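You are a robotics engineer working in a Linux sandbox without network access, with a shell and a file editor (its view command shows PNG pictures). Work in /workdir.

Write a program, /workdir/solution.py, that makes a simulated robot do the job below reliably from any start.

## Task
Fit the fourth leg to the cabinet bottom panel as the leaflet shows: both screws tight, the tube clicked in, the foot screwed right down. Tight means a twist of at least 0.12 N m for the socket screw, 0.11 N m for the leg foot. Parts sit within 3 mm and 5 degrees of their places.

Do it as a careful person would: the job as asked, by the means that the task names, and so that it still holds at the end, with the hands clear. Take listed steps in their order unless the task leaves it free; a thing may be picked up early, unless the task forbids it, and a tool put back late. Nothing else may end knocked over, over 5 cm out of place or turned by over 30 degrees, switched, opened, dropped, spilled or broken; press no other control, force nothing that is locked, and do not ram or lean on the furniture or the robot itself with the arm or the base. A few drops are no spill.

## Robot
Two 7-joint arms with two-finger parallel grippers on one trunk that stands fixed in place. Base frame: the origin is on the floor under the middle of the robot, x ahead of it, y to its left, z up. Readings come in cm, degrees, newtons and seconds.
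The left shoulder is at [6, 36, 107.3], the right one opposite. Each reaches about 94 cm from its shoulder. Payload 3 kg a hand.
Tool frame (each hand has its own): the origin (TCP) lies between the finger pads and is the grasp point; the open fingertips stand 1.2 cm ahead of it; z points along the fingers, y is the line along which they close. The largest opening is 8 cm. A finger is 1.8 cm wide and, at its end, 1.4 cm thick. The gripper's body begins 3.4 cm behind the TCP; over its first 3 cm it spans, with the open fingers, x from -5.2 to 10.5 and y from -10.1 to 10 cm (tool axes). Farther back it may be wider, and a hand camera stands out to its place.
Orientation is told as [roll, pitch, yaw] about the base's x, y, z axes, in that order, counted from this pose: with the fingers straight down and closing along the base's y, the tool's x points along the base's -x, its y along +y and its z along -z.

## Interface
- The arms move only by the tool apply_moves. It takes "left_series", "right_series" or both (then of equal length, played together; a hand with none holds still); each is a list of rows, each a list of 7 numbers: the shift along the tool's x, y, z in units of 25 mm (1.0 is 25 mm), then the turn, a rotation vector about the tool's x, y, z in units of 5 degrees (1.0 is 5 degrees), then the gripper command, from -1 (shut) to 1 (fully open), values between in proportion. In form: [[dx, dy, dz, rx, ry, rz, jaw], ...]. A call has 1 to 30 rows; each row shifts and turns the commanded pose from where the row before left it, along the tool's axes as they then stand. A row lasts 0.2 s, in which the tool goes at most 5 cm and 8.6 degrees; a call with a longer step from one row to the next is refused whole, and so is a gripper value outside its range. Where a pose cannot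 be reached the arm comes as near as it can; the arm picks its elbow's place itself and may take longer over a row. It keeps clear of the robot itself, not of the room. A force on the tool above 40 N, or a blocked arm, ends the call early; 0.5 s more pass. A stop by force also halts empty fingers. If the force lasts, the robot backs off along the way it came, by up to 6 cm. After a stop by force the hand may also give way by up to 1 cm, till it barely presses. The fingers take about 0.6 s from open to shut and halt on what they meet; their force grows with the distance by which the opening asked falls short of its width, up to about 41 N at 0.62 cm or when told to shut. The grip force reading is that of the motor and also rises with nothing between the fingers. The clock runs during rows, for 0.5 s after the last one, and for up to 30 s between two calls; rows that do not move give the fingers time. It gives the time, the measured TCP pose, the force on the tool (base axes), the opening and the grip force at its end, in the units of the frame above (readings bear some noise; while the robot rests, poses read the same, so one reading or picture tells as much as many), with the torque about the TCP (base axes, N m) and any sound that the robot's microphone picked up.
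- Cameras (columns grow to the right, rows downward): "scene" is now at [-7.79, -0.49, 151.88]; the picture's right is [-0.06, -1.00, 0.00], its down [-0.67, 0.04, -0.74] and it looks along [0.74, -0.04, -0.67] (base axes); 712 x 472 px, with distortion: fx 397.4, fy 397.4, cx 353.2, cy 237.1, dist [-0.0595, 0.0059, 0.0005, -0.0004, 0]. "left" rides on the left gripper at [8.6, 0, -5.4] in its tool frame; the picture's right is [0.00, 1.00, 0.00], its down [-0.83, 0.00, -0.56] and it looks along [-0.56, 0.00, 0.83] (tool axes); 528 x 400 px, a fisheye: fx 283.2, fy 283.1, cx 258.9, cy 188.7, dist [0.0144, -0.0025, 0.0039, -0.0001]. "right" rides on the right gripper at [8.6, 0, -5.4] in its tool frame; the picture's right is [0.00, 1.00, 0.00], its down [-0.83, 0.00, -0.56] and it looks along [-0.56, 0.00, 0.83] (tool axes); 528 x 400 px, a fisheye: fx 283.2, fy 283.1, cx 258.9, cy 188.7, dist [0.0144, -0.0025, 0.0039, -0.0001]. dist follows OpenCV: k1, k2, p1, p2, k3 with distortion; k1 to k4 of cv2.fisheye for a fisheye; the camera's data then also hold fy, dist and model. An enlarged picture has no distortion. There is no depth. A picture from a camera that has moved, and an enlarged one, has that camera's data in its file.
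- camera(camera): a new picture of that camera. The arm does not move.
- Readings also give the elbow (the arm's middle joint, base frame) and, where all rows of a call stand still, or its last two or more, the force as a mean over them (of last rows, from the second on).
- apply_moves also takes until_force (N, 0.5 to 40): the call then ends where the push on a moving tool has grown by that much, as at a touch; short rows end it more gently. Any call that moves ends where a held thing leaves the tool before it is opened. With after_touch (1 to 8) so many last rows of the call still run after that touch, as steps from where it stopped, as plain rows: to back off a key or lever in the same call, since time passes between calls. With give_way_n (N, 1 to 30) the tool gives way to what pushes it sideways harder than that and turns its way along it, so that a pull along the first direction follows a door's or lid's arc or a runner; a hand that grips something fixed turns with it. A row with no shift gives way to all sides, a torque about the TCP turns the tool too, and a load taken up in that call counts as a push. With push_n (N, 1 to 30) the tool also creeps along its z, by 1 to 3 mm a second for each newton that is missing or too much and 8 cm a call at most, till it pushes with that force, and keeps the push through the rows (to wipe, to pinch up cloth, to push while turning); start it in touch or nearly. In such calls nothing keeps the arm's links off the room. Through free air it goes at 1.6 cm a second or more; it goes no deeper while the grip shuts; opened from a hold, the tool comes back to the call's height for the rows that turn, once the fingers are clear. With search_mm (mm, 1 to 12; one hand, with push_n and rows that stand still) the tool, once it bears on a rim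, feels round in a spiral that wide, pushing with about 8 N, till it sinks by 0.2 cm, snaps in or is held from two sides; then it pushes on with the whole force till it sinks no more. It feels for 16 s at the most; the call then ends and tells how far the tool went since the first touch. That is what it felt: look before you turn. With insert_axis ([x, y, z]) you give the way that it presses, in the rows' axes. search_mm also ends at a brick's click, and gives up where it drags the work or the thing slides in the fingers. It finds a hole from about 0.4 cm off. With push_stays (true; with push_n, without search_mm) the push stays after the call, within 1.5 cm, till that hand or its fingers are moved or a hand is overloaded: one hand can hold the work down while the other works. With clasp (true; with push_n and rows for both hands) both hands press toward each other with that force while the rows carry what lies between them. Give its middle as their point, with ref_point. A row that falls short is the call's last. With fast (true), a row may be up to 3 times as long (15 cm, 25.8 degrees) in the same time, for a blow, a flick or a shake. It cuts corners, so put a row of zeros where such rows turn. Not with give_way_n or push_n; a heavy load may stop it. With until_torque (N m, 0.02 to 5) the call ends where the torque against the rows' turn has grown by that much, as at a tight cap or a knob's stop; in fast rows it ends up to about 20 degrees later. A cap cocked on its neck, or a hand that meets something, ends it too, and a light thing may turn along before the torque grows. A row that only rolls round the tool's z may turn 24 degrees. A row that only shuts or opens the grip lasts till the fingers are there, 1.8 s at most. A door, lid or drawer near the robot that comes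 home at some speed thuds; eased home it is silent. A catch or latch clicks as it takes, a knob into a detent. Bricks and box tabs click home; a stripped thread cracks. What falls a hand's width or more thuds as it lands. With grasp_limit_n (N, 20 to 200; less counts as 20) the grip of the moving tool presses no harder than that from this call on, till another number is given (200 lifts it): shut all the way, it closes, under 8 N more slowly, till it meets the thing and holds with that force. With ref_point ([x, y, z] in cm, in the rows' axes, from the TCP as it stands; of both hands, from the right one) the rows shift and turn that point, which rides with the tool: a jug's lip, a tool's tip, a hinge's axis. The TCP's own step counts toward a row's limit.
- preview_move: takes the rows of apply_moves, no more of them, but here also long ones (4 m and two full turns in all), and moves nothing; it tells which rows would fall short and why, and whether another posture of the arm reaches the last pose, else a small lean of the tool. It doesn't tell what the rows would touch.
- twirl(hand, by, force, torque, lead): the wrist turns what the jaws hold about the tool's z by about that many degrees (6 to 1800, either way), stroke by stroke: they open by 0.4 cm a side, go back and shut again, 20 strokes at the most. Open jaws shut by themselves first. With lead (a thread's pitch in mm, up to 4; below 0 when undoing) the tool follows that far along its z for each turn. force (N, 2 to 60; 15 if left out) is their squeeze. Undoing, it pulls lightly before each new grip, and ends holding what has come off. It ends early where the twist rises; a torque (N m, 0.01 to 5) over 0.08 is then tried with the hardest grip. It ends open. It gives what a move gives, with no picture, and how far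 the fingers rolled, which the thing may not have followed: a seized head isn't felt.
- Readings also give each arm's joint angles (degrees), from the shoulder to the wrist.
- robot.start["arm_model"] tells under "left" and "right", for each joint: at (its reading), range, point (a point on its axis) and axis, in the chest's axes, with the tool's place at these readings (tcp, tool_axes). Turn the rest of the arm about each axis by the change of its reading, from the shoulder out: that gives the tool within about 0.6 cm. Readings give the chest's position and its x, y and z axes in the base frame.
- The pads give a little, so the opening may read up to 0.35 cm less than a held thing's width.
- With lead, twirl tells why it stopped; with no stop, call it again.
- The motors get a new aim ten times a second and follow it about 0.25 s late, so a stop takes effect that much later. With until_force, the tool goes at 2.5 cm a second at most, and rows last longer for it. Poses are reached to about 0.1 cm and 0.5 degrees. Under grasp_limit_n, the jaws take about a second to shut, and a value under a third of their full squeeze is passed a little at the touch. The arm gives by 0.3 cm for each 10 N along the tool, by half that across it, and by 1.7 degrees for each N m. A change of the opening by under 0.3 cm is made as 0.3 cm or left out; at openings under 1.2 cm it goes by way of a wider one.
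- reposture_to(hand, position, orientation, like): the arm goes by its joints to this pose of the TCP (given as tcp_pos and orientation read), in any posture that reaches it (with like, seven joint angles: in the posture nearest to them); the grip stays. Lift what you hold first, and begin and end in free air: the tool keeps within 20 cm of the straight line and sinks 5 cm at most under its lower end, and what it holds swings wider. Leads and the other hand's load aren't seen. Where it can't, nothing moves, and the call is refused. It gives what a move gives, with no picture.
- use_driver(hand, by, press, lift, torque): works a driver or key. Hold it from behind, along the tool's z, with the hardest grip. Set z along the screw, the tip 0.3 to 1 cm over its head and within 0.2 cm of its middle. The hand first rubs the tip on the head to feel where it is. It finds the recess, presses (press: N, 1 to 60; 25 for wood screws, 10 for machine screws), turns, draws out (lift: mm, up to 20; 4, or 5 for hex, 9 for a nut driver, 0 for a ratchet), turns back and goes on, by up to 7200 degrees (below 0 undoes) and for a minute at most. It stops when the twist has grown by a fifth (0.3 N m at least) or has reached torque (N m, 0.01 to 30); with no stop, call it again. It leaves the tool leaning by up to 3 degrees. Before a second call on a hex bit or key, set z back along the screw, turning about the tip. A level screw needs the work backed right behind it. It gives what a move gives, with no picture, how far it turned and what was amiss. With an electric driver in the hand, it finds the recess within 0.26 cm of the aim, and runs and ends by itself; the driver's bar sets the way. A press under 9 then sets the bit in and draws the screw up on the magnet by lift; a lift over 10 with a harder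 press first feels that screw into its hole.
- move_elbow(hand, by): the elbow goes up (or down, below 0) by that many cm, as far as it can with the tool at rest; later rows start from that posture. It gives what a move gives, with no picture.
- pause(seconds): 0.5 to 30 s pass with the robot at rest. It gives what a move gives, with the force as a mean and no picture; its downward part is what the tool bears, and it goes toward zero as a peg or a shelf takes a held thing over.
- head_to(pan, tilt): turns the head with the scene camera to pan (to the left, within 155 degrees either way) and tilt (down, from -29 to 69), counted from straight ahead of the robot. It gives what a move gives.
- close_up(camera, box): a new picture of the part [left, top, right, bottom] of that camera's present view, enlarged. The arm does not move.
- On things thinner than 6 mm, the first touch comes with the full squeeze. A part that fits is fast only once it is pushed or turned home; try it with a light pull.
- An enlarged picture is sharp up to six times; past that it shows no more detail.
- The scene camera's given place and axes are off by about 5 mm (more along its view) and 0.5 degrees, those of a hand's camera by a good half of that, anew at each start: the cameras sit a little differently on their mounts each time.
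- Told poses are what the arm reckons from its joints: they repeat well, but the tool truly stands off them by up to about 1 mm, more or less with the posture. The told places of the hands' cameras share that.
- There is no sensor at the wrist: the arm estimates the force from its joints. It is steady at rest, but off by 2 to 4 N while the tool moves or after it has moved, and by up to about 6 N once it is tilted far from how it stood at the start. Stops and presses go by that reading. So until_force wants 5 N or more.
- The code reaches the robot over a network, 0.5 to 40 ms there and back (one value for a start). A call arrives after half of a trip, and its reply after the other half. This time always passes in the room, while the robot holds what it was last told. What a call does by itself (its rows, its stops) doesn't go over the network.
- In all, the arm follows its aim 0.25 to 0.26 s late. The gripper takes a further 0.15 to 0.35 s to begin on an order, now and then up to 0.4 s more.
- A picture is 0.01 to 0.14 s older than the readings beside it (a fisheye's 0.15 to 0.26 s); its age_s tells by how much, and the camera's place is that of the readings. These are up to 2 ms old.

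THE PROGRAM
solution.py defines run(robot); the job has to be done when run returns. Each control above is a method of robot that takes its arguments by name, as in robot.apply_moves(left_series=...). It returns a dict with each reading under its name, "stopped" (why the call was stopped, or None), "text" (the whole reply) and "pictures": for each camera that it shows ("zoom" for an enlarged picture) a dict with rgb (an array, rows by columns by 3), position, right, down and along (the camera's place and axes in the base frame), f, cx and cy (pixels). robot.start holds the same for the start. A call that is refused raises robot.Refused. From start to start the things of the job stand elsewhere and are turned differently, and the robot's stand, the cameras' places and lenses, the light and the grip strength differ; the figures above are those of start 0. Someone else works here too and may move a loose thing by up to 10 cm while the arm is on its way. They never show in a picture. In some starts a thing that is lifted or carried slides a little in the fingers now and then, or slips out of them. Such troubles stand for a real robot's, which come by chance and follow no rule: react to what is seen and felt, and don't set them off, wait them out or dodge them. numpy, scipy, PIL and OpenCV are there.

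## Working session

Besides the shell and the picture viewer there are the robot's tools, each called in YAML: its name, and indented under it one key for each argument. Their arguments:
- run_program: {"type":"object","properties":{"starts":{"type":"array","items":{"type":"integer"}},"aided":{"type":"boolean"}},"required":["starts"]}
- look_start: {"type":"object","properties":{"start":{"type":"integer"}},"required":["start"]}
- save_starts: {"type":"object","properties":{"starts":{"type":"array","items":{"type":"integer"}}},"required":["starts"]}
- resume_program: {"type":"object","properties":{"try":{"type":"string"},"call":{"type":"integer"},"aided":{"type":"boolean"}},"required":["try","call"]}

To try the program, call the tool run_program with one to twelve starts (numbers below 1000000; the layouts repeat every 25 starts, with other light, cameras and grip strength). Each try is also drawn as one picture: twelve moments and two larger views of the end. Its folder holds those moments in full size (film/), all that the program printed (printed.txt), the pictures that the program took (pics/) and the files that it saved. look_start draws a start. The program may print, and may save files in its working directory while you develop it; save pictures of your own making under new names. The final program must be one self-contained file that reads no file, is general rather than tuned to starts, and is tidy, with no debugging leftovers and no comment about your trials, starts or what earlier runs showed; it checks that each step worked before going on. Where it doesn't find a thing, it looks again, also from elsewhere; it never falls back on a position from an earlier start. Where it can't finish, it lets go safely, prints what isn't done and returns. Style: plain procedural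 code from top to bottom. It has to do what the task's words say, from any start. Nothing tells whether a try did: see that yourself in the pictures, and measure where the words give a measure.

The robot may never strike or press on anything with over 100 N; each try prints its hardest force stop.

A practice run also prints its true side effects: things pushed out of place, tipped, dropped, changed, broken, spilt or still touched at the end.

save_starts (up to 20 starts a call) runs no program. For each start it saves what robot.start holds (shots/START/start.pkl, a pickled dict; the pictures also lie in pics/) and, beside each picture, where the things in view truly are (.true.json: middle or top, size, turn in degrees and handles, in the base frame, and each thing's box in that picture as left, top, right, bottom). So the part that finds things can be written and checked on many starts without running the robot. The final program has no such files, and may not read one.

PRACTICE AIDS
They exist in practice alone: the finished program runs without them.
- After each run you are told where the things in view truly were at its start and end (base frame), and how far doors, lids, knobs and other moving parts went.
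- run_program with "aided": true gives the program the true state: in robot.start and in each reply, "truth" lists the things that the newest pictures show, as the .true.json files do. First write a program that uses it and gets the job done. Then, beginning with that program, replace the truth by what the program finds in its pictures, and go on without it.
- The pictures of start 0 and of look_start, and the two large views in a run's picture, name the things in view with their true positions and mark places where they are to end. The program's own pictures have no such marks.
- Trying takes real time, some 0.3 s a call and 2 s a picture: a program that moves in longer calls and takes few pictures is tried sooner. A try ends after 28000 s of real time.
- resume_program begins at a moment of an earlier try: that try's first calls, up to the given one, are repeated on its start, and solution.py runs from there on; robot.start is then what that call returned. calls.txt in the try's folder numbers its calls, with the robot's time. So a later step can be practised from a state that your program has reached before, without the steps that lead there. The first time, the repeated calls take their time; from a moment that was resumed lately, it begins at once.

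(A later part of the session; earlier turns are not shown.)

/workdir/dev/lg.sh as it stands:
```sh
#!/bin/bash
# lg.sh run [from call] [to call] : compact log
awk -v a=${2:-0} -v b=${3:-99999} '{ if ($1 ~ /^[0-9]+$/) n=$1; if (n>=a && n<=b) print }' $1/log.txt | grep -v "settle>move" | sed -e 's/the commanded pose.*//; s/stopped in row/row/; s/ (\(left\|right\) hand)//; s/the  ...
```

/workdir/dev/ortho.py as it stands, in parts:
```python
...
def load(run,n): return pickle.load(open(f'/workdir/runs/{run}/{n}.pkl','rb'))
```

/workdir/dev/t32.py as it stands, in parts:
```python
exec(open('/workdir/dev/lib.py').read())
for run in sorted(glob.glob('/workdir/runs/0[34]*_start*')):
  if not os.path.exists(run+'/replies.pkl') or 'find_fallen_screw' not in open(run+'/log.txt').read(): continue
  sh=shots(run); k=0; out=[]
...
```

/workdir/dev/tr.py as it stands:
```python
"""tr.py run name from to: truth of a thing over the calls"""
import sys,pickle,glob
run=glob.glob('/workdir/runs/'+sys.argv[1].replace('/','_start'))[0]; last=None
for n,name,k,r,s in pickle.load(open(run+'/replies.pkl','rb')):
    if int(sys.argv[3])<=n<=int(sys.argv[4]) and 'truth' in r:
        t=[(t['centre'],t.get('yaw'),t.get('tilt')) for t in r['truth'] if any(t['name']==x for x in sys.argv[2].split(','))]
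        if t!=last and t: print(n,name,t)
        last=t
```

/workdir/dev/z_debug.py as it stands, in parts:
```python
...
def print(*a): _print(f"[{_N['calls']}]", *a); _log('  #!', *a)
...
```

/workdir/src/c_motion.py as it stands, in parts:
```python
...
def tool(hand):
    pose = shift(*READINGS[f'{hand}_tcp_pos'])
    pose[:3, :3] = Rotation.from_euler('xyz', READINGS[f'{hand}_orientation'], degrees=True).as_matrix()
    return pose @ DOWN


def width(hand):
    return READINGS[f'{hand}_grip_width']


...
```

```bash
cd /workdir; python3 dev/tr.py 054/173 "leg foot,leg tube" 238 700 | cut -c1-200 | head -50
```

```text
238 reposture_to [([78.8, -24.5, 75.7], -146.0, 90), ([60.7, -30.3, 76.0], -143.0, 0)]
254 apply_moves [([78.8, -24.6, 75.7], 83.0, 90), ([60.7, -30.3, 76.0], -143.0, 0)]
255 apply_moves [([78.8, -24.6, 79.7], 83.0, 90), ([60.7, -30.3, 76.0], -143.0, 0)]
256 preview_move [([78.8, -24.6, 79.7], 84.0, 90), ([60.7, -30.3, 76.0], -143.0, 0)]
257 apply_moves [([76.2, 1.0, 84.1], -79.0, 36), ([60.7, -30.3, 76.0], -143.0, 0)]
258 apply_moves [([76.2, 1.1, 84.0], -79.0, 35), ([60.7, -30.3, 76.0], -143.0, 0)]
266 apply_moves [([76.2, 1.1, 83.9], -79.0, 35), ([60.7, -30.3, 76.0], -143.0, 0)]
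268 apply_moves [([76.2, 1.0, 83.9], -79.0, 35), ([60.7, -30.3, 76.0], -143.0, 0)]
270 apply_moves [([74.0, 0.8, 85.7], -81.0, 0), ([60.7, -30.3, 76.0], -143.0, 0)]
271 pause [([74.0, 0.8, 85.8], -81.0, 0), ([60.7, -30.3, 76.0], -143.0, 0)]
274 apply_moves [([81.8, 20.0, 81.7], -81.0, 1), ([60.7, -30.3, 76.0], -143.0, 0)]
275 pause [([81.8, 20.1, 81.6], -81.0, 0), ([60.7, -30.3, 76.0], -143.0, 0)]
278 apply_moves [([74.0, 5.7, 84.7], -85.0, 0), ([60.7, -30.3, 76.0], -143.0, 0)]
279 apply_moves [([73.9, 5.4, 83.2], -84.0, 0), ([60.7, -30.3, 76.0], -143.0, 0)]
280 apply_moves [([74.0, 5.6, 83.1], -85.0, 0), ([60.7, -30.3, 76.0], -143.0, 0)]
281 apply_moves [([74.0, 5.5, 83.1], -84.0, 0), ([60.7, -30.3, 76.0], -143.0, 0)]
282 apply_moves [([74.0, 5.5, 80.3], -84.0, 0), ([60.7, -30.3, 76.0], -143.0, 0)]
283 apply_moves [([74.0, 5.4, 80.2], -84.0, 0), ([60.7, -30.3, 76.0], -143.0, 0)]
300 apply_moves [([74.0, 5.4, 80.2], -84.0, 0), ([60.7, -30.3, 76.1], -143.0, 0)]
301 apply_moves [([74.0, 5.4, 80.2], -84.0, 0), ([63.4, -30.3, 80.0], -143.0, 0)]
303 apply_moves [([74.0, 5.4, 80.2], -84.0, 0), ([63.8, -5.3, 78.1], -162.0, 1)]
304 apply_moves [([74.0, 5.4, 80.2], -84.0, 0), ([63.7, -5.2, 76.1], -162.0, 0)]
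305 apply_moves [([74.0, 5.4, 80.2], -84.0, 0), ([63.8, -5.2, 76.0], -162.0, 0)]
318 apply_moves [([74.0, 5.4, 80.2], -84.0, 0), ([63.9, -5.2, 76.1], -162.0, 0)]
319 apply_moves [([74.0, 5.4, 80.2], -84.0, 0), ([66.4, -5.2, 80.0], -162.0, 0)]
321 apply_moves [([74.0, 5.4, 80.2], -84.0, 0), ([74.0, 0.4, 89.0], -162.0, 1)]
325 apply_moves [([74.0, 5.4, 80.2], -84.0, 0), ([81.7, 20.2, 80.1], -162.0, 0)]
326 pause [([74.0, 5.4, 80.2], -84.0, 0), ([81.7, 20.2, 79.9], -162.0, 0)]
329 apply_moves [([74.0, 5.4, 80.2], -84.0, 0), ([74.1, 5.4, 88.3], -164.0, 1)]
330 apply_moves [([74.0, 5.4, 80.2], -84.0, 0), ([74.1, 5.4, 86.9], -164.0, 1)]
331 apply_moves [([74.0, 5.5, 80.3], -84.0, 0), ([74.1, 5.4, 85.5], -163.0, 0)]
332 apply_moves [([74.0, 5.5, 80.3], -84.0, 0), ([74.0, 5.5, 85.5], -163.0, 0)]
334 twirl [([74.0, 5.4, 80.3], -164.0, 0), ([74.0, 5.4, 85.5], 117.0, 0)]
335 twirl [([74.0, 5.4, 80.3], -23.0, 0), ([74.0, 5.4, 85.5], -102.0, 0)]
345 apply_moves [([74.0, 5.4, 80.3], -23.0, 0), ([74.1, 5.4, 85.5], -102.0, 0)]
346 apply_moves [([74.0, 5.4, 80.3], -37.0, 1), ([74.1, 5.4, 85.5], -116.0, 1)]
347 apply_moves [([74.0, 5.4, 80.3], -37.0, 0), ([74.0, 5.4, 85.5], -116.0, 0)]
350 apply_moves [([74.0, 5.4, 80.3], -52.0, 0), ([74.1, 5.4, 85.5], -131.0, 0)]
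351 apply_moves [([74.0, 5.4, 80.3], -52.0, 0), ([74.0, 5.4, 85.5], -131.0, 0)]
354 apply_moves [([74.1, 5.4, 80.3], -65.0, 0), ([74.0, 5.4, 85.5], -144.0, 0)]
355 apply_moves [([74.1, 5.4, 80.3], -65.0, 0), ([74.1, 5.4, 85.5], -144.0, 0)]
357 apply_moves [([74.1, 5.4, 80.3], -65.0, 0), ([74.0, 5.4, 85.5], -144.0, 0)]
358 apply_moves [([74.0, 5.4, 80.3], -71.0, 0), ([74.0, 5.4, 85.5], -150.0, 0)]
362 apply_moves [([74.0, 5.4, 80.3], -74.0, 0), ([74.0, 5.4, 85.5], -153.0, 0)]
366 apply_moves [([74.0, 5.4, 80.3], -77.0, 0), ([74.0, 5.4, 85.5], -156.0, 0)]
370 apply_moves [([74.0, 5.4, 80.3], -80.0, 0), ([74.0, 5.4, 85.5], -159.0, 0)]
374 apply_moves [([74.0, 5.4, 80.3], -82.0, 1), ([74.0, 5.5, 85.5], -161.0, 1)]
375 apply_moves [([74.1, 5.4, 80.3], -82.0, 0), ([74.1, 5.4, 85.5], -161.0, 0)]
378 apply_moves [([74.0, 5.4, 80.3], -84.0, 1), ([74.0, 5.4, 85.5], -163.0, 1)]
379 apply_moves [([74.0, 5.4, 80.3], -84.0, 0), ([74.0, 5.4, 85.5], -163.0, 0)]
```

```bash
cd /workdir; cat > dev/raw.py <<'E'
"""raw.py run from to [names]: readings and truth"""
import sys,pickle,glob
run=glob.glob('/workdir/runs/'+sys.argv[1].replace('/','_start'))[0]
names=sys.argv[4].split(',') if len(sys.argv)>4 else []
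h=sys.argv[5] if len(sys.argv)>5 else 'left'
for n,name,k,r,s in pickle.load(open(run+'/replies.pkl','rb')):
    if int(sys.argv[2])<=n<=int(sys.argv[3]) and name!='preview_move':
        print(n,name,{a:b for a,b in k.items() if 'series' not in a},r[h+'_tcp_pos'],r[h+'_force'],r[h+'_moment'],r[h+'_grip_width'],'|',(r.get('stopped') or '')[:150],'|',r.get('heard'),[(t['centre'],t.get('yaw'),t.get('tilt')) for t in r.get('truth',[]) if t['name'] in names])
E
python3 dev/raw.py 054/173 280 285 "leg tube"; python3 dev/raw.py 054/173 329 335 "leg tube,leg foot"; python3 - <<'E'
import pickle
for n,name,k,r,s in pickle.load(open('/workdir/runs/054_start173/replies.pkl','rb')):
    if n in (283,331,334): print(n,[t for t in r['truth'] if 'leg' in t['name']]); print({a:b for a,b in r.items() if a not in('truth','pictures')})
E
```

```text
280 apply_moves {} [74.0, 5.25, 85.06] [-1.2, 1.2, -0.9] [0.09, -0.3, 0.19] 3.28 |  | None [([74.0, 5.6, 83.1], -85.0, 0)]
281 apply_moves {} [73.99, 5.16, 85.01] [-0.8, 1.2, -1.4] [0.18, -0.23, 0.13] 3.28 |  | None [([74.0, 5.5, 83.1], -84.0, 0)]
282 apply_moves {'until_force': 10} [73.95, 5.1, 82.22] [-0.7, -0.8, 4.7] [0.13, 0.02, 0.26] 3.28 |  | None [([74.0, 5.5, 80.3], -84.0, 0)]
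283 apply_moves {'until_force': 25.3} [74.0, 5.03, 81.74] [0.5, -2.6, 0.8] [0.17, -0.22, 0.22] 3.28 | stopped in row 17 (left hand): the force on the tool changed by as much as was asked; the commanded pose now lies on the row's line, as far along as t | snap [([74.0, 5.4, 80.2], -84.0, 0)]
284 apply_moves {} [73.97, 5.13, 81.72] [0.7, -0.8, 0.4] [0.29, -0.24, 0.12] 5.17 |  | None [([74.0, 5.4, 80.2], -84.0, 0)]
285 apply_moves {} [73.94, 5.18, 87.65] [0.0, -0.6, -2.0] [0.21, -0.32, 0.14] 5.17 |  | None [([74.0, 5.4, 80.2], -84.0, 0)]
329 apply_moves {} [74.05, 5.37, 90.19] [-1.5, -0.7, -1.6] [0.29, -0.28, 0.08] 5.11 |  | None [([74.0, 5.4, 80.2], -84.0, 0), ([74.1, 5.4, 88.3], -164.0, 1)]
330 apply_moves {} [74.06, 5.35, 88.7] [0.2, 0.2, 0.5] [0.21, -0.13, 0.17] 5.11 |  | None [([74.0, 5.4, 80.2], -84.0, 0), ([74.1, 5.4, 86.9], -164.0, 1)]
331 apply_moves {'until_force': 6} [74.07, 5.38, 87.34] [-0.5, 0.2, 3.1] [0.03, -0.21, 0.15] 5.11 | stopped in row 11 (left hand): the force on the tool changed by as much as was asked; the commanded pose now lies on the row's line, as far along as t | pop [([74.0, 5.5, 80.3], -84.0, 0), ([74.1, 5.4, 85.5], -163.0, 0)]
332 apply_moves {} [74.05, 5.4, 87.2] [0.5, 1.1, 1.2] [0.09, -0.15, 0.21] 6.22 |  | None [([74.0, 5.5, 80.3], -84.0, 0), ([74.0, 5.5, 85.5], -163.0, 0)]
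333 apply_moves {} [74.01, 5.42, 87.21] [-0.4, 0.4, 0.6] [0.04, -0.28, 0.04] 6.22 |  | None [([74.0, 5.5, 80.3], -84.0, 0), ([74.0, 5.5, 85.5], -163.0, 0)]
334 twirl {'hand': 'left', 'by': 800, 'force': 20, 'lead': 3.0} [73.89, 5.43, 87.27] [-0.2, 1.2, -0.1] [0.06, -0.13, 0.04] 6.53 |  | None [([74.0, 5.4, 80.3], -164.0, 0), ([74.0, 5.4, 85.5], 117.0, 0)]
335 twirl {'hand': 'left', 'by': 582.0, 'force': 20, 'lead': 3.0} [73.8, 5.45, 87.26] [-0.5, 0.5, 1.9] [0.15, -0.18, 0.21] 6.52 |  | None [([74.0, 5.4, 80.3], -23.0, 0), ([74.0, 5.4, 85.5], -102.0, 0)]
283 [{'name': 'leg socket', 'centre': [74.0, 5.4, 76.7], 'size': [8.8, 4.8, 3.5], 'yaw': -85.0, 'tilt': 0, 'foot_top_z': [75.0, 78.5]}, {'name': 'leg tube', 'centre': [74.0, 5.4, 80.2], 'size': [3.4, 3.4, 7.5], 'yaw': -84.0, 'tilt': 0, 'foot_top_z': [76.4, 83.9]}, {'name': 'leg foot', 'centre': [60.7, -30.3, 76.0], 'size': [5.2, 5.2, 4.1], 'yaw': -143.0, 'tilt': 0, 'foot_top_z': [74.0, 78.1]}, {'name': 'leg parts block', 'centre': [69.0, -22.0, 75.5], 'size': [22.0, 6.0, 3.0], 'yaw': -90.0, 'tilt': 0, 'foot_top_z': [74.0, 77.0]}]
{'stopped': "stopped in row 17 (left hand): the force on the tool changed by as much as was asked; the commanded pose now lies on the row's line, as far along as the tool got", 'time_s': 409.6, 'left_tcp_pos': [74.0, 5.03, 81.74], 'left_orientation': [0.3, 0.4, -94.1], 'left_force': [0.5, -2.6, 0.8], 'left_moment': [0.17, -0.22, 0.22], 'left_grip_width': 3.28, 'left_grip_force': 26.7, 'left_joint angles': [14.7, 54.9, 13.9, 73.4, -14.8, 53.2, -62.3], 'left_elbow': [35.0, 26.31, 118.9], 'right_tcp_pos': [39.87, -54.86, 104.17], 'right_orientation': [0.1, 0.1, 89.9], 'right_force': [-0.1, -0.3, 0.2], 'right_moment': [0.11, 0.06, 0.0], 'right_grip_width': 5.22, 'right_grip_force': 0.1, 'right_joint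 angles': [-74.1, -35.4, 42.7, 148.6, 26.3, 61.8, -140.3], 'right_elbow': [7.71, -21.58, 136.59], "left joints allow a turn about the tool's z of": [160.0, -200.0], 'chest position': [-0.02, -0.0, 107.3], 'chest axes': [[1.0, 0.0, 0.0], [0.0, 1.0, 0.0001], [0.0, -0.0001, 1.0]], 'head pan, tilt': [0.0, 42.0], 'heard': 'snap', 'stopped in row 17 (left hand)': "the force on the tool changed by as much as was asked; the commanded pose now lies on the row's line, as far along as the tool got"}
331 [{'name': 'leg socket', 'centre': [74.0, 5.4, 76.7], 'size': [8.8, 4.8, 3.5], 'yaw': -85.0, 'tilt': 0, 'foot_top_z': [75.0, 78.5]}, {'name': 'leg tube', 'centre': [74.0, 5.5, 80.3], 'size': [3.4, 3.4, 7.5], 'yaw': -84.0, 'tilt': 0, 'foot_top_z': [76.5, 84.0]}, {'name': 'leg foot', 'centre': [74.1, 5.4, 85.5], 'size': [5.2, 5.2, 4.1], 'yaw': -163.0, 'tilt': 0, 'foot_top_z': [83.4, 87.5]}, {'name': 'leg parts block', 'centre': [69.0, -22.0, 75.5], 'size': [22.0, 6.0, 3.0], 'yaw': -90.0, 'tilt': 0, 'foot_top_z': [74.0, 77.0]}]
{'stopped': "stopped in row 11 (left hand): the force on the tool changed by as much as was asked; the commanded pose now lies on the row's line, as far along as the tool got", 'time_s': 467.4, 'left_tcp_pos': [74.07, 5.38, 87.34], 'left_orientation': [-0.5, 1.3, -91.1], 'left_force': [-0.5, 0.2, 3.1], 'left_moment': [0.03, -0.21, 0.15], 'left_grip_width': 5.11, 'left_grip_force': 26.9, 'left_joint angles': [12.7, 50.7, 17.0, 72.7, -16.3, 60.0, -58.8], 'left_elbow': [34.21, 27.18, 121.2], 'right_tcp_pos': [39.86, -54.83, 104.15], 'right_orientation': [0.4, 0.2, 110.0], 'right_force': [-1.7, -0.5, 0.2], 'right_moment': [0.13, -0.16, 0.02], 'right_grip_width': 7.39, 'right_grip_force': 0.1, 'right_joint angles': [-68.6, -32.9, 37.9, 149.0, 22.1, 60.1, -156.9], 'right_elbow':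 [6.41, -23.19, 137.41], "left joints allow a turn about the tool's z of": [160.0, -200.0], 'chest position': [-0.03, 0.01, 107.3], 'chest axes': [[1.0, 0.0, 0.0001], [0.0, 1.0, 0.0], [-0.0001, 0.0, 1.0]], 'head pan, tilt': [0.0, 42.0], 'heard': 'pop', 'stopped in row 11 (left hand)': "the force on the tool changed by as much as was asked; the commanded pose now lies on the row's line, as far along as the tool got"}
334 [{'name': 'leg socket', 'centre': [74.0, 5.4, 76.7], 'size': [8.8, 4.8, 3.5], 'yaw': -85.0, 'tilt': 0, 'foot_top_z': [75.0, 78.5]}, {'name': 'leg tube', 'centre': [74.0, 5.4, 80.3], 'size': [3.4, 3.4, 7.5], 'yaw': -164.0, 'tilt': 0, 'foot_top_z': [76.5, 84.0]}, {'name': 'leg foot', 'centre': [74.0, 5.4, 85.5], 'size': [5.2, 5.2, 4.1], 'yaw': 117.0, 'tilt': 0, 'foot_top_z': [83.4, 87.5]}, {'name': 'leg parts block', 'centre': [69.0, -22.0, 75.5], 'size': [22.0, 6.0, 3.0], 'yaw': -90.0, 'tilt': 0, 'foot_top_z': [74.0, 77.0]}]
{'stopped': None, 'time_s': 521.2, 'left_tcp_pos': [73.89, 5.43, 87.27], 'left_orientation': [0.3, 0.9, -171.6], 'left_force': [-0.2, 1.2, -0.1], 'left_mean force': [-0.21, 1.03, 0.01], 'left_moment': [0.06, -0.13, 0.04], 'left_grip_width': 6.53, 'left_grip_force': 0.0, 'left_joint angles': [4.2, 51.7, 28.5, 75.5, -26.4, 58.2, -134.6], 'left_elbow': [34.9, 29.89, 121.17], 'right_tcp_pos': [39.87, -54.82, 104.15], 'right_orientation': [0.4, 0.2, 110.0], 'right_force': [-1.0, -0.9, 0.1], 'right_mean force': [-1.03, -0.93, 0.12], 'right_moment': [0.25, -0.13, -0.05], 'right_grip_width': 7.39, 'right_grip_force': 0.0, 'right_joint angles': [-68.4, -32.9, 37.7, 149.0, 22.0, 60.0, -156.8], 'right_elbow': [6.4, -23.28, 137.41], 'chest position': [-0.02, 0.01, 107.3], 'chest axes': [[1.0, 0.0, 0.0], [0.0, 1.0, 0.0], [0.0, 0.0, 1.0]], 'head pan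, tilt': [0.0, 42.0], 'fingers rolled': 800.0, 'strokes': 6}
```

```bash
cd /workdir; W=175 dev/lg.sh runs/054_start171 270 420 | grep -v "outline share\|look close_up" | grep -v "twist_foot>" | head -90;  python3 dev/tr.py 054/171 "leg foot,leg tube" 300 460 | cut -c1-200 | head -50
```

```text
270 t384 pass_to_left>hand_over>travel R [ 67.06 -12.95 96.39] [ 0 46 -21] F[ 0 -2 0] w3.19 j[-12 34 117 32]
271 t388 pass_to_left>hand_over>travel R [72.08 -7.93 82.45] [ 0 55 -90] F[ 1 -1 -1] w3.19 j[-10 80 61 50]
275 t393 pass_to_left>hand_over>travel L [71.97 1.57 88.77] [ 0 -55 -90] F[2 1 0] w5.19 j[ 31 49 41 -113]
277 t396 hand_over>grip>move L [71.94 -4.27 84.77] [ 0 -55 -90] F[ 2 0 -1] w5.19 j[ 31 48 36 -112]
278 t397 hand_over>grip>set_opening L [71.98 -4.27 84.77] [ 0 -55 -90] F[4 1 0] w3.21 j[ 31 48 36 -112]
279 t398 hand_over>release>set_opening R [71.97 -7.98 82.33] [ 0 55 -90] F[0 1 1] w5.17 j[-10 80 61 50]
280 t400 hand_over>release>move R [ 71.97 -13.71 86.4 ] [ 0 55 -90] F[0 0 0] w5.17 j[-12 76 65 50]
282 t404 hand_over>park>travel R [ 40.33 -55.11 104.12] [ 0 0 -90] F[ 0 -2 0] w5.17 j[-31 -17 58 74]
284 t406 sight_seat>go_to_any>travel L [74.99 12.98 87.72] [ 0 0 -90] F[ 2 0 -1] w3.21 j[ -7 6 54 -75]
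 # seat [75.05 18.05 75.91] -89.72 socket err [-0.05 -0.05 0.06] tilt 0.0/0 yaw 0.3
288 t409 show_load>go_to_any>travel L [83.77 31.76 83.64] [ 0 0 -90] F[ 2 0 -1] w3.21 j[ -6 6 61 -90]
 # load [ 0.01 -0.01 2.21] [-0.03 0.01 -1. ] tube err [-0.03 0.03 0.28] tilt 1.6/1 yaw -14.7
292 t412 lower_into>go_over>travel L [75.09 18.11 87.01] [ 0 -2 -89] F[ 1 0 -3] w3.21 j[ -6 8 51 -79]
294 t415 click_tube>lower_into>move L [75.11 18.14 84.48] [ 0 -2 -90] F[0 0 0] w3.21 j[ -6 7 48 -80] |stopped: row 11: TOUCH; 
295 t421 click_tube>lower_into>feel_for_hole L [75.07 18.05 82.82] [ 0 -1 -90] F[0 2 0] w3.21 j[ -5 7 47 -80] |stopped: row 2: it sank and bears again, or is held from two sid
296 t425 click_tube>press_home L [75.07 18.14 82.69] [ 0 -1 -90] F[-4 2 0] w3.21 j[ -5 7 47 -80] |stopped: row 17: TOUCH; 
297 t426 click_tube>release>set_opening L [75.06 18.14 82.68] [ 0 -1 -90] F[ 0 2 -2] w5.21 j[ -5 7 47 -80]
298 t427 click_tube>release>move L [75.1 18.26 88.58] [ 0 -1 -90] F[ 2 1 -1] w5.21 j[ -5 6 52 -79]
#STEP stand the foot on its thread call 298
300 t431 inspect>park>travel L [ 39.98 54.81 104.11] [ 0 0 -90] F[1 0 0] w5.21 j[ -24 -14 57 -108]
302 t435 inspect>go_to_any>travel R [ 61.92 -18.2 87.88] [ 0 0 -45] F[ 0 -2 1] w5.17 j[-12 7 38 58]
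 # seen parts block err [-0.41 0.34 0. ] tilt 0.0/0 yaw 0.3
 # seen foot err [-0.37 0.33 -0.03] tilt 60.0/60 yaw 75.4
306 t440 take>park>travel R [ 40.12 -54.86 103.93] [ 0 0 -45] F[-1 -2 -1] w5.17 j[-32 -18 59 31]
308 t445 fetch>take>travel L [ 51.62 -19.63 81.55] [ -1 60 -169] F[2 1 1] w7.41 j[ 20 -94 66 -47]
 # seen parts block err [-0.09 -0.05 0. ] tilt 0.0/0 yaw 0.3
 # seen foot err [-0.08 0.01 -0.03] tilt 60.0/60 yaw 79.0
312 t449 fetch>take>travel L [ 51.91 -20.79 81.84] [ 0 60 -164] F[1 3 1] w7.41 j[ 20 -91 69 -48]
316 t453 take>grip>move L [ 60.3 -18.55 76.82] [ 0 60 -164] F[2 1 1] w7.41 j[ 17 -95 63 -51]
317 t455 take>grip>set_opening L [ 60.32 -18.52 76.77] [ 0 60 -165] F[2 1 1] w5.08 j[ 17 -95 64 -51]
318 t456 fetch>take>lift_off L [ 61.73 -18.52 80.8 ] [ 0 60 -165] F[2 2 0] w5.08 j[ 17 -94 63 -54]
320 t459 sight_seat>go_to_any>travel L [70.22 16.74 90.73] [ 0 0 -165] F[ 1 1 -2] w5.08 j[ 44 -34 56 -128]
 # seat [75.04 18.01 75.91] -89.69 socket err [-0.06 -0.09 0.06] tilt 0.0/0 yaw 0.3
324 t462 show_load>go_to_any>travel L [81.33 29.14 81.81] [ 0 0 -150] F[ 0 1 -1] w5.08 j[ 33 -34 60 -130]
 # load [-0.06 0.2 3.97] [ 0.01 -0.04 -1. ] foot err [-0.04 -0.08 0.03] tilt 2.7/4 yaw 62.1
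328 t465 lower_into>go_over>travel L [75.1 18.04 90.13] [ -3 1 -150] F[ 0 1 -3] w5.08 j[ 38 -34 63 -118]
330 t469 set_foot>lower_into>move L [75.02 18.06 87.27] [ -3 1 -150] F[ 1 1 -1] w5.06 j[ 37 -34 60 -117] |stopped: row 11: TOUCH; 
331 t470 set_foot>set_opening L [75.01 18.06 87.27] [ -3 1 -150] F[ 1 0 -1] w6.16 j[ 37 -35 60 -117] |heard: snap
#STEP screw the foot down call 331
333 t525 screw_foot twirl L [75.06 18.02 86.58] [ 1 0 156] F[ 2 2 -1] w6.51 j[ 38 -33 57 -172] |fingers rolled: 800.0
334 t565 screw_foot twirl L [74.97 18.04 86.24] [ 0 0 -150] F[ 0 0 -1] w5.13 j[ 27 -24 53 -122] |stopped: it has come off its thread and is still held |heard: pop |fingers rol
335 t580 screw_foot twirl L [75.04 18.02 86.2 ] [ 0 0 174] F[ 1 0 -1] w6.49 j[ 33 -29 55 -156] |heard: snap |fingers rolled: 97.0
336 t581 screw_foot>set_opening L [75.04 18.02 86.2 ] [ 0 0 174] F[ 1 0 -2] w5.9 j[ 33 -29 55 -156]
340 t589 screw_foot>twist_foot L [75.04 18.01 86.02] [ 0 0 -120] F[ 2 2 -1] w5.1 j[ 21 -19 52 -95]
 # twist 14.0 0.050 1396.1
344 t597 screw_foot>twist_foot L [75.03 17.99 86.03] [ 0 0 -120] F[-2 0 0] w5.08 j[ 21 -19 53 -95]
 # twist 14.0 0.120 1409.6
348 t603 screw_foot>twist_foot L [75.04 18.03 86.07] [ 0 0 -120] F[1 0 0] w5.1 j[ 21 -19 52 -95]
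 # twist 13.7 -0.010 1423.9
352 t610 screw_foot>twist_foot L [74.99 18.01 86.06] [ 0 0 -120] F[0 1 0] w5.1 j[ 21 -19 52 -95]
 # twist 6.6 0.070 1430.3
356 t617 screw_foot>twist_foot L [75.01 18.01 86.04] [ 0 0 -120] F[-1 1 0] w5.1 j[ 21 -19 53 -95]
 # twist 3.3 0.040 1433.0
360 t624 screw_foot>twist_foot L [75.03 18.02 86.04] [ 0 0 -120] F[1 1 0] w5.13 j[ 21 -19 53 -95]
 # twist 2.5 0.020 1434.9
364 t629 screw_foot>twist_foot L [75. 17.95 86.03] [ 0 0 -118] F[-1 0 -1] w5.13 j[ 21 -19 52 -93] |stopped: row 4: the torque grew by the amount asked; 
 # twist 2.5 -0.020 1435.0
368 t636 screw_foot>twist_foot L [75.06 18.05 86.05] [ 0 0 -120] F[0 2 0] w5.13 j[ 21 -19 53 -95]
 # twist 2.5 0.090 1437.3
372 t642 screw_foot>twist_foot L [75.06 18.01 86.03] [ 0 0 -120] F[ 0 0 -2] w5.1 j[ 21 -19 52 -95]
 # twist 2.5 0.040 1440.0
376 t649 screw_foot>twist_foot L [75.06 18.02 86.13] [ 0 0 -120] F[ 0 -1 2] w5.08 j[ 21 -19 52 -95]
 # twist 2.5 0.080 1442.4
380 t656 screw_foot>twist_foot L [75.02 17.99 86.09] [ 0 0 -120] F[ 0 -1 1] w5.08 j[ 21 -19 53 -95]
 # twist 2.7 0.130 1444.8
384 t663 screw_foot>twist_foot L [75.05 18.02 86.06] [ 0 0 -120] F[ 0 0 -2] w5.1 j[ 21 -19 53 -95]
 # twist 3.9 0.010 1448.1
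388 t669 screw_foot>twist_foot L [75.03 18. 86.02] [ 0 0 -120] F[ 0 -1 0] w5.13 j[ 21 -19 52 -95]
 # twist 5.6 0.100 1453.7
392 t676 screw_foot>twist_foot L [75.02 17.97 86.1 ] [ 0 0 -120] F[1 0 2] w5.08 j[ 21 -19 53 -95]
 # twist 8.4 0.010 1462.5
396 t683 screw_foot>twist_foot L [75.09 18.03 86.1 ] [ 0 0 -120] F[2 2 1] w5.1 j[ 21 -19 52 -95]
 # twist 12.7 0.070 1475.1
400 t690 screw_foot>twist_foot L [75.06 18.04 86.11] [ 0 0 -120] F[0 3 2] w5.13 j[ 21 -19 53 -95]
 # twist 14.0 0.050 1488.6
404 t698 screw_foot>twist_foot L [75.06 18.04 86.11] [ 0 0 -120] F[-1 0 2] w5.1 j[ 21 -19 53 -95]
 # twist 14.0 0.210 1502.8
408 t706 screw_foot>twist_foot L [75.02 17.99 86.07] [ 0 0 -117] F[ 1 0 -2] w5.08 j[ 21 -18 52 -93] |stopped: row 9: the torque grew by the amount asked; 
 # twist 14.0 0.030 1514.1
412 t710 screw_foot>twist_foot L [75.03 18. 86.09] [ 0 0 -106] F[ 1 -1 -1] w5.13 j[ 19 -17 52 -83] |stopped: row 2: the torque grew by the amount asked; 
 # twist 14.0 -0.040 1514.5
416 t714 screw_foot>twist_foot L [75.03 18. 86.08] [ 0 0 -107] F[1 0 0] w5.1 j[ 19 -17 52 -83] |stopped: row 3: the torque grew by the amount asked; 
 # twist 14.0 -0.010 1515.4
420 t718 screw_foot>twist_foot L [75.03 18. 86.08] [ 0 0 -106] F[ 1 -1 -1] w5.13 j[ 19 -17 52 -83] |stopped: row 3: the torque grew by the amount asked; 
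300 apply_moves [([75.1, 18.1, 80.2], -76.0, 0), ([62.0, -18.1, 75.9], -64.0, 60)]
318 apply_moves [([75.1, 18.1, 80.2], -76.0, 0), ([63.4, -18.1, 79.9], -64.0, 60)]
320 apply_moves [([75.1, 18.1, 80.2], -76.0, 0), ([70.3, 16.7, 88.8], -47.0, 4)]
321 pause [([75.1, 18.1, 80.2], -76.0, 0), ([70.2, 16.7, 88.8], -47.0, 4)]
324 apply_moves [([75.1, 18.1, 80.2], -76.0, 0), ([81.4, 29.1, 79.9], -32.0, 4)]
328 apply_moves [([75.1, 18.1, 80.2], -76.0, 0), ([75.1, 18.1, 88.2], -32.0, 2)]
329 apply_moves [([75.1, 18.1, 80.2], -76.0, 0), ([75.1, 18.1, 86.8], -32.0, 2)]
330 apply_moves [([75.1, 18.1, 80.2], -76.0, 0), ([75.0, 18.2, 85.4], -32.0, 1)]
331 apply_moves [([75.1, 18.1, 80.2], -76.0, 0), ([75.1, 18.1, 85.4], -32.0, 0)]
333 twirl [([75.1, 18.1, 80.2], -76.0, 0), ([75.1, 18.1, 84.7], -113.0, 0)]
334 twirl [([75.0, 18.1, 80.2], -93.0, 0), ([75.0, 18.1, 84.3], 122.0, 0)]
335 twirl [([75.0, 18.1, 80.2], -153.0, 0), ([75.0, 18.1, 84.3], 24.0, 0)]
340 apply_moves [([75.0, 18.1, 80.2], -153.0, 0), ([75.0, 18.1, 84.3], 10.0, 0)]
344 apply_moves [([75.0, 18.1, 80.2], -153.0, 0), ([75.0, 18.1, 84.3], -3.0, 0)]
345 apply_moves [([75.0, 18.1, 80.2], -153.0, 0), ([75.0, 18.1, 84.3], -4.0, 0)]
348 apply_moves [([75.0, 18.1, 80.2], -153.0, 0), ([75.0, 18.1, 84.2], -18.0, 0)]
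352 apply_moves [([75.0, 18.1, 80.2], -153.0, 0), ([75.0, 18.1, 84.2], -24.0, 0)]
356 apply_moves [([75.0, 18.1, 80.2], -153.0, 0), ([75.0, 18.1, 84.2], -27.0, 0)]
360 apply_moves [([75.0, 18.1, 80.2], -153.0, 0), ([75.0, 18.1, 84.2], -29.0, 0)]
368 apply_moves [([75.0, 18.1, 80.2], -153.0, 0), ([75.0, 18.1, 84.2], -31.0, 0)]
369 apply_moves [([75.0, 18.1, 80.2], -153.0, 0), ([75.0, 18.1, 84.2], -32.0, 0)]
372 apply_moves [([75.0, 18.1, 80.2], -153.0, 0), ([75.0, 18.1, 84.2], -34.0, 0)]
376 apply_moves [([75.0, 18.1, 80.2], -153.0, 0), ([75.0, 18.1, 84.2], -37.0, 0)]
380 apply_moves [([75.0, 18.1, 80.2], -153.0, 0), ([75.0, 18.1, 84.2], -39.0, 0)]
384 apply_moves [([75.0, 18.1, 80.2], -153.0, 0), ([75.0, 18.1, 84.2], -43.0, 0)]
385 apply_moves [([75.0, 18.1, 80.2], -153.0, 0), ([75.0, 18.1, 84.2], -42.0, 0)]
387 apply_moves [([75.0, 18.1, 80.2], -153.0, 0), ([75.1, 18.1, 84.2], -42.0, 0)]
388 apply_moves [([75.0, 18.1, 80.2], -153.0, 0), ([75.0, 18.1, 84.2], -48.0, 0)]
389 apply_moves [([75.0, 18.1, 80.2], -153.0, 0), ([75.0, 18.1, 84.2], -49.0, 0)]
392 apply_moves [([75.0, 18.1, 80.2], -153.0, 0), ([75.1, 18.1, 84.2], -57.0, 0)]
393 apply_moves [([75.0, 18.1, 80.2], -153.0, 0), ([75.0, 18.1, 84.2], -57.0, 0)]
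396 apply_moves [([75.0, 18.1, 80.2], -153.0, 0), ([75.0, 18.1, 84.2], -70.0, 0)]
399 apply_moves [([75.0, 18.1, 80.2], -153.0, 0), ([75.1, 18.1, 84.2], -70.0, 0)]
400 apply_moves [([75.0, 18.1, 80.2], -153.0, 0), ([75.1, 18.1, 84.2], -83.0, 0)]
401 apply_moves [([75.0, 18.1, 80.2], -153.0, 0), ([75.0, 18.1, 84.2], -84.0, 0)]
403 apply_moves [([75.1, 18.1, 80.2], -153.0, 0), ([75.1, 18.1, 84.2], -84.0, 0)]
404 apply_moves [([75.0, 18.1, 80.2], -153.0, 0), ([75.0, 18.1, 84.2], -98.0, 0)]
407 apply_moves [([75.1, 18.1, 80.2], -153.0, 0), ([75.1, 18.1, 84.2], -98.0, 0)]
408 apply_moves [([75.0, 18.1, 80.2], -153.0, 0), ([75.0, 18.1, 84.2], -109.0, 0)]
419 apply_moves [([75.0, 18.1, 80.2], -153.0, 0), ([75.1, 18.1, 84.2], -109.0, 0)]
420 apply_moves [([75.0, 18.1, 80.2], -153.0, 0), ([75.0, 18.1, 84.2], -109.0, 0)]
423 apply_moves [([75.0, 18.1, 80.2], -153.0, 0), ([75.1, 18.1, 84.2], -109.0, 0)]
424 apply_moves [([75.0, 18.1, 80.2], -153.0, 0), ([75.0, 18.1, 84.2], -109.0, 0)]
431 apply_moves [([75.0, 18.1, 80.2], -153.0, 0), ([75.1, 18.1, 84.2], -109.0, 0)]
432 apply_moves [([75.0, 18.1, 80.2], -153.0, 0), ([75.0, 18.1, 84.2], -109.0, 0)]
443 apply_moves [([75.0, 18.1, 80.2], -153.0, 0), ([75.1, 18.1, 84.2], -109.0, 0)]
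445 apply_moves [([75.0, 18.1, 80.2], -153.0, 0), ([75.0, 18.1, 84.2], -109.0, 0)]
448 apply_moves [([75.1, 18.1, 80.2], -153.0, 0), ([75.1, 18.1, 84.2], -109.0, 0)]
449 apply_moves [([75.0, 18.1, 80.2], -153.0, 0), ([75.0, 18.1, 84.2], -109.0, 0)]
451 apply_moves [([75.1, 18.1, 80.2], -153.0, 0), ([75.1, 18.1, 84.2], -109.0, 0)]
```

```bash
cd /workdir; ls runs | sed 's/_start.*//' | uniq -c | tail -22 | tr '\n' ' '; cat > dev/pops.py <<'E'
import sys,pickle,glob,re,os
tot=0
for run in sorted(glob.glob('/workdir/runs/0[3-9]*')):
    if int(os.path.basename(run)[:3])<int(sys.argv[1]) or not os.path.exists(run+'/replies.pkl'): continue
    R=pickle.load(open(run+'/replies.pkl','rb'))
    tw=[n for n,name,*_ in R if name=='twirl']
    if not tw: continue
    tot+=1
    ev=[(n-tw[0],name[:5],r['heard']) for n,name,k,r,s in R if r.get('heard') and n>tw[0]-12 and ('pop' in r['heard'] or 'snap' in r['heard'] or 'crack' in r['heard'])]
    if ev: print(os.path.basename(run),ev[:12])
print(tot)
E
python3 dev/pops.py 35
```

```text
      1 033       1 034       8 035       1 036       4 037       1 038       1 039       6 040       6 041       6 042       1 043      12 044       1 045       1 046       1 047       1 048       1 049       1 050       1 051       1 052       1 053      12 054 052_start155 [(-3, 'apply', 'pop'), (-2, 'apply', 'snap')]
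054_start171 [(-3, 'apply', 'pop'), (-2, 'apply', 'snap'), (1, 'twirl', 'pop'), (2, 'twirl', 'snap')]
054_start173 [(-3, 'apply', 'pop')]
23
```

```bash
cd /workdir; sed -i 's/0\[3-9\]\*/0*/' dev/pops.py; python3 dev/pops.py 0 | cut -c1-200; for r in runs/054* runs/052* runs/044* ; do grep -h "set_foot>lower_into>move\|# load.*foot" $r/log.txt | sed -e 's/  */ /g; s/stopped in row/row/; s/(left hand).*got//; s/: the force.*|/ |/' | cut -c1-150 | tail -2 | tr '\n' ' ' | sed 's/[0-9]* t[0-9]* set_foot>lower_into>move//; s/j\[[^]]*\]//; s/stopped: //' | cut -c1-215; echo; done
```

```text
025_start101 [(1, 'twirl', 'pop')]
031_start109 [(1, 'twirl', 'pop'), (4, 'apply', 'snap')]
031_start112 [(1, 'twirl', 'pop')]
031_start113 [(1, 'twirl', 'pop')]
031_start117 [(1, 'twirl', 'pop')]
031_start121 [(1, 'twirl', 'pop')]
052_start155 [(-3, 'apply', 'pop'), (-2, 'apply', 'snap')]
054_start171 [(-3, 'apply', 'pop'), (-2, 'apply', 'snap'), (1, 'twirl', 'pop'), (2, 'twirl', 'snap')]
054_start173 [(-3, 'apply', 'pop')]
37
 # load [0. 0. 3.92] [ 0.02 -0. -1. ] foot err [ 0.02 -0.06 0.01] tilt 1.3/0 yaw 59.3  L [72.93 12.24 87.2 ] [ 0 1 -30] F[-1 0 -1] w5.05  |row 12 (left hand): the force on the too 

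 # load [-0.32 0.02 3.94] [ 0.1 -0. -0.99] foot err [ 0.01 -0.05 -0.05] tilt 5.9/5 yaw 61.2  L [77.17 10.99 87.18] [ 0 6 37] F[0 0 0] w5.07  |row 12 (left hand): the force on the tool cha 

 # load [-0.02 -0.01 3.97] [ 0.02 -0. -1. ] foot err [ 0.04 -0.02 -0.08] tilt 1.0/0 yaw 60.2  L [75.62 5.63 87.23] [ 0 1 -116] F[-2 1 -1] w5.08  |row 12 (left hand): the force on the to 

 # load [-0.02 0.01 3.92] [ 0. -0. -1.] foot err [ 0.01 -0.09 0. ] tilt 0.4/0 yaw -36.7  L [80.81 43.31 87.17] [ 0 0 -93] F[ 1 0 -1] w5.08  |row 12 (left hand): the force on the t 


 # load [ 0.03 -0.02 3.94] [ 0. 0. -1.] foot err [ 0.06 0.02 -0.05] tilt 0.5/0 yaw 52.4  L [71.81 5.48 87.22] [ 0 0 -30] F[1 2 0] w5.08  |row 11 (left hand): the force on the tool ch 

 # load [-0.07 -0.01 4.02] [-0. 0. -1.] foot err [-0.02 -0.05 -0.11] tilt 0.2/0 yaw -39.3  L [72.9 8.22 87.26] [ 0 0 -32] F[2 1 0] w5.09  |row 12 (left hand): the force on the tool c 

 # load [-0.08 0.19 4.03] [ 0.01 -0.04 -1. ] foot err [-0.03 -0.06 -0.09] tilt 2.3/5 yaw 13.9  L [81.01 42.12 87.3 ] [ -2 1 -149] F[0 0 0] w5.08  |row 14 (left hand): the force on the  


 # load [-0.06 0.2 3.97] [ 0.01 -0.04 -1. ] foot err [-0.04 -0.08 0.03] tilt 2.7/4 yaw 62.1  L [75.02 18.06 87.27] [ -3 1 -150] F[ 1 1 -1] w5.06  |row 11 (left hand) |heard: pop 

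 # load [0.03 0. 3.92] [ 0.01 -0. -1. ] foot err [ 0.01 -0.07 -0.04] tilt 0.4/0 yaw -28.8  L [73.62 12.92 87.18] [ 0 0 -29] F[ 0 -1 1] w5.1  |row 13 (left hand): the force on the tool  

 # load [-0.05 0.03 3.95] [ 0.02 -0. -1. ] foot err [ 0. -0.02 -0.02] tilt 1.1/0 yaw 28.3  L [74.07 5.38 87.34] [ 0 1 -91] F[0 0 3] w5.11  |row 11 (left hand) |heard: pop 

 # load [-0.13 0.01 4.39] [ 0.03 -0. -1. ] foot err [ 0.05 -0.1 -0.05] tilt 1.8/1 yaw 60.2  L [73.71 19.72 87.68] [ 0 2 -88] F[-1 1 -1] w5.05  |row 13 (left hand) |heard: pop 


 # load [-0.08 0.02 4.39] [ 0.03 -0. -1. ] foot err [-0.06 0.13 -0.08] tilt 1.8/0 yaw 16.9  L [71.17 5.47 87.63] [ 0 2 35] F[-3 1 1] w5.04  |row 8 (left hand): the force on the tool c 

 L [80.36 44.25 88.14] [ 0 6 -123] F[1 0 1] w5.13  390 t587 set_foot>lower_into>move L [80.25 44.05 87.1 ] [ -1 5 -123] F[1 0 1] w5.12 j[ 41 -44 61 -107] |row 10 (left hand): the force on the  

 # load [-0.05 0.01 3.98] [ 0.02 -0. -1. ] foot err [0.03 0.08 0. ] tilt 1.0/0 yaw -8.5  L [77.68 14.72 87.27] [ 0 1 30] F[ 1 -1 0] w5.07  |row 7 (left hand): the force on the tool 

 L [76.8 15.9 88.33] [ 0 4 -64] F[-4 0 0] w5.08  382 t526 set_foot>lower_into>move L [77.05 15.49 87.32] [ 0 3 -63] F[-2 0 1] w5.08 j[ 31 -30 64 -33] |row 10 (left hand): the force on the to 

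 L [74.2 19.08 87.92] [ 0 1 -34] F[0 0 1] w5.05  |row 7 (left hand): the force on the tool ch 438 t582 set_foot>lower_into>move L [74.22 19.09 88.24] [ 0 1 -35] F[-2 1 -2] w5.05 j[ 8 -7 54 -16] 


 # load [-0.28 -0.03 3.91] [ 0.04 0. -1. ] foot err [ 0.04 0. -0.18] tilt 2.3/0 yaw -67.3  L [73.18 23.15 87.11] [ 0 2 -89] F[0 0 2] w5.09  |row 9 (left hand): the force on the tool c 

 # load [-0.27 0.01 4.07] [ 0.04 -0. -1. ] foot err [ 0.08 0.06 -0.16] tilt 2.3/0 yaw 49.8  L [77.32 16.08 87.27] [ 0 2 32] F[0 1 0] w5.09  |row 8 (left hand): the force on the tool cha 

 # load [-0.14 -0. 3.97] [ 0.03 -0. -1. ] foot err [ 0.03 0.09 -0.09] tilt 1.7/0 yaw 10.4  L [81.64 39.42 87.24] [ 0 2 -87] F[-1 0 2] w5.08  |row 8 (left hand): the force on the too 

 L [75.28 20.13 88.35] [ 1 4 32] F[ 0 -1 0] w5.05  415 t543 set_foot>lower_into>move L [75.56 20.27 87.54] [ 0 4 32] F[2 2 2] w5.05 j[-2 4 57 41] |row 9 (left hand): the force on the tool chan 

 # load [-0.08 -0. 3.94] [ 0.04 0. -1. ] foot err [ 0.05 -0.14 -0.11] tilt 2.7/0 yaw 12.0  L [74.34 10.76 87.23] [ 0 3 -86] F[1 1 0] w5.06  |row 8 (left hand): the force on the tool 
```

```bash
cd /workdir; python3 - <<'E'
import pickle,glob,re,os,collections
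H=collections.Counter()
for run in sorted(glob.glob('/workdir/runs/0[45]*')):
    if not os.path.exists(run+'/replies.pkl'): continue
    R=pickle.load(open(run+'/replies.pkl','rb'))
    for n,name,k,r,s in R:
        if r.get('heard'): H[r['heard']]+=1
    L=open(run+'/log.txt').read().split('\n')
    out=[]
    for i,l in enumerate(L):
        if '# twist' in l:
            a,t,c=l.split()[2:5]
            out.append(f"{float(c):.0f}:{float(t):.2f}"+('S' if 'torque grew' in L[i-1]+L[i-2] else ''))
    if out: print(os.path.basename(run)[4:],' '.join(out[:14]))
print(H)
E
```

```text
start139 1396:-0.04 1410:0.05 1423:0.14 1429:0.08 1432:0.06 1434:0.16 1436:0.13
start143 1396:0.06 1410:0.01 1423:0.06 1430:0.12 1433:0.08 1435:0.12 1437:0.14 1439:0.17
start146 1396:-0.01 1410:0.00 1423:0.08 1429:0.13 1432:0.02 1435:0.17 1437:0.19
start151 1396:-0.10 1410:0.02 1423:0.08 1430:0.38
start152 1396:0.02 1411:0.03 1424:0.23 1430:0.22
start153 1396:-0.04 1410:-0.07 1423:0.27 1430:0.21
start154 1396:0.05 1410:0.10 1424:0.14 1430:0.19 1433:0.16
start157 1396:-0.01 1410:0.06 1424:0.18 1430:0.14 1433:0.08 1435:0.16 1438:0.17
start158 1396:0.04 1410:-0.03 1424:0.11 1430:0.06 1433:0.05 1435:0.39
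start159 1396:-0.02S 1408:0.01S 1423:0.15 1430:0.13 1432:0.03S 1434:0.04S 1436:0.08 1436:0.03S 1438:-0.01 1440:0.29 1442:0.52
start160 1396:0.11 1411:0.03 1424:0.13 1430:0.18 1431:-0.02S 1433:0.02S 1435:0.20 1437:0.21
start161 1396:0.01 1410:0.01 1423:-0.01 1429:0.12 1433:0.28
start155 1396:-0.03 1411:0.02 1424:0.11 1430:0.15 1434:0.19
start162 1396:0.02 1410:-0.09 1423:0.12 1430:0.18 1432:0.16
start163 1396:0.02 1409:-0.02 1423:0.07 1430:0.15 1433:0.14 1435:0.19
start164 1396:-0.03 1409:0.02 1423:0.15 1430:0.16 1430:0.02S 1433:0.12 1435:0.21
start165 1396:0.01 1410:0.00 1422:0.11 1429:0.15 1432:0.14 1434:0.19
start167 1396:0.00 1410:0.04 1424:0.17 1430:0.15 1432:0.19
start168 1396:0.05 1410:0.01 1424:0.15 1430:0.17 1433:0.15
start169 1396:0.00 1410:0.04 1423:0.10 1425:0.03S 1430:0.27 1432:0.00S 1435:0.19 1437:0.00 1439:-0.08 1441:0.40
start171 1396:0.05 1410:0.12 1424:-0.01 1430:0.07 1433:0.04 1435:0.02 1435:-0.02S 1437:0.09 1440:0.04 1442:0.08 1445:0.13 1448:0.01 1454:0.10 1462:0.01
start172 1396:0.04 1410:0.01 1424:0.05 1430:0.07 1432:0.05S 1434:0.16 1436:0.22
start173 1396:0.22 1410:0.01 1424:0.00 1430:-0.01 1433:-0.01 1436:0.00 1439:-0.01 1441:0.01 1443:-0.01 1445:0.00 1449:-0.10 1455:-0.01 1464:-0.02 1477:-0.17
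Counter({'click': 61, 'snap': 32, 'thud': 21, 'pop': 7, 'thud, thud': 3, 'thud, thud, thud': 1, 'click, click': 1})
```

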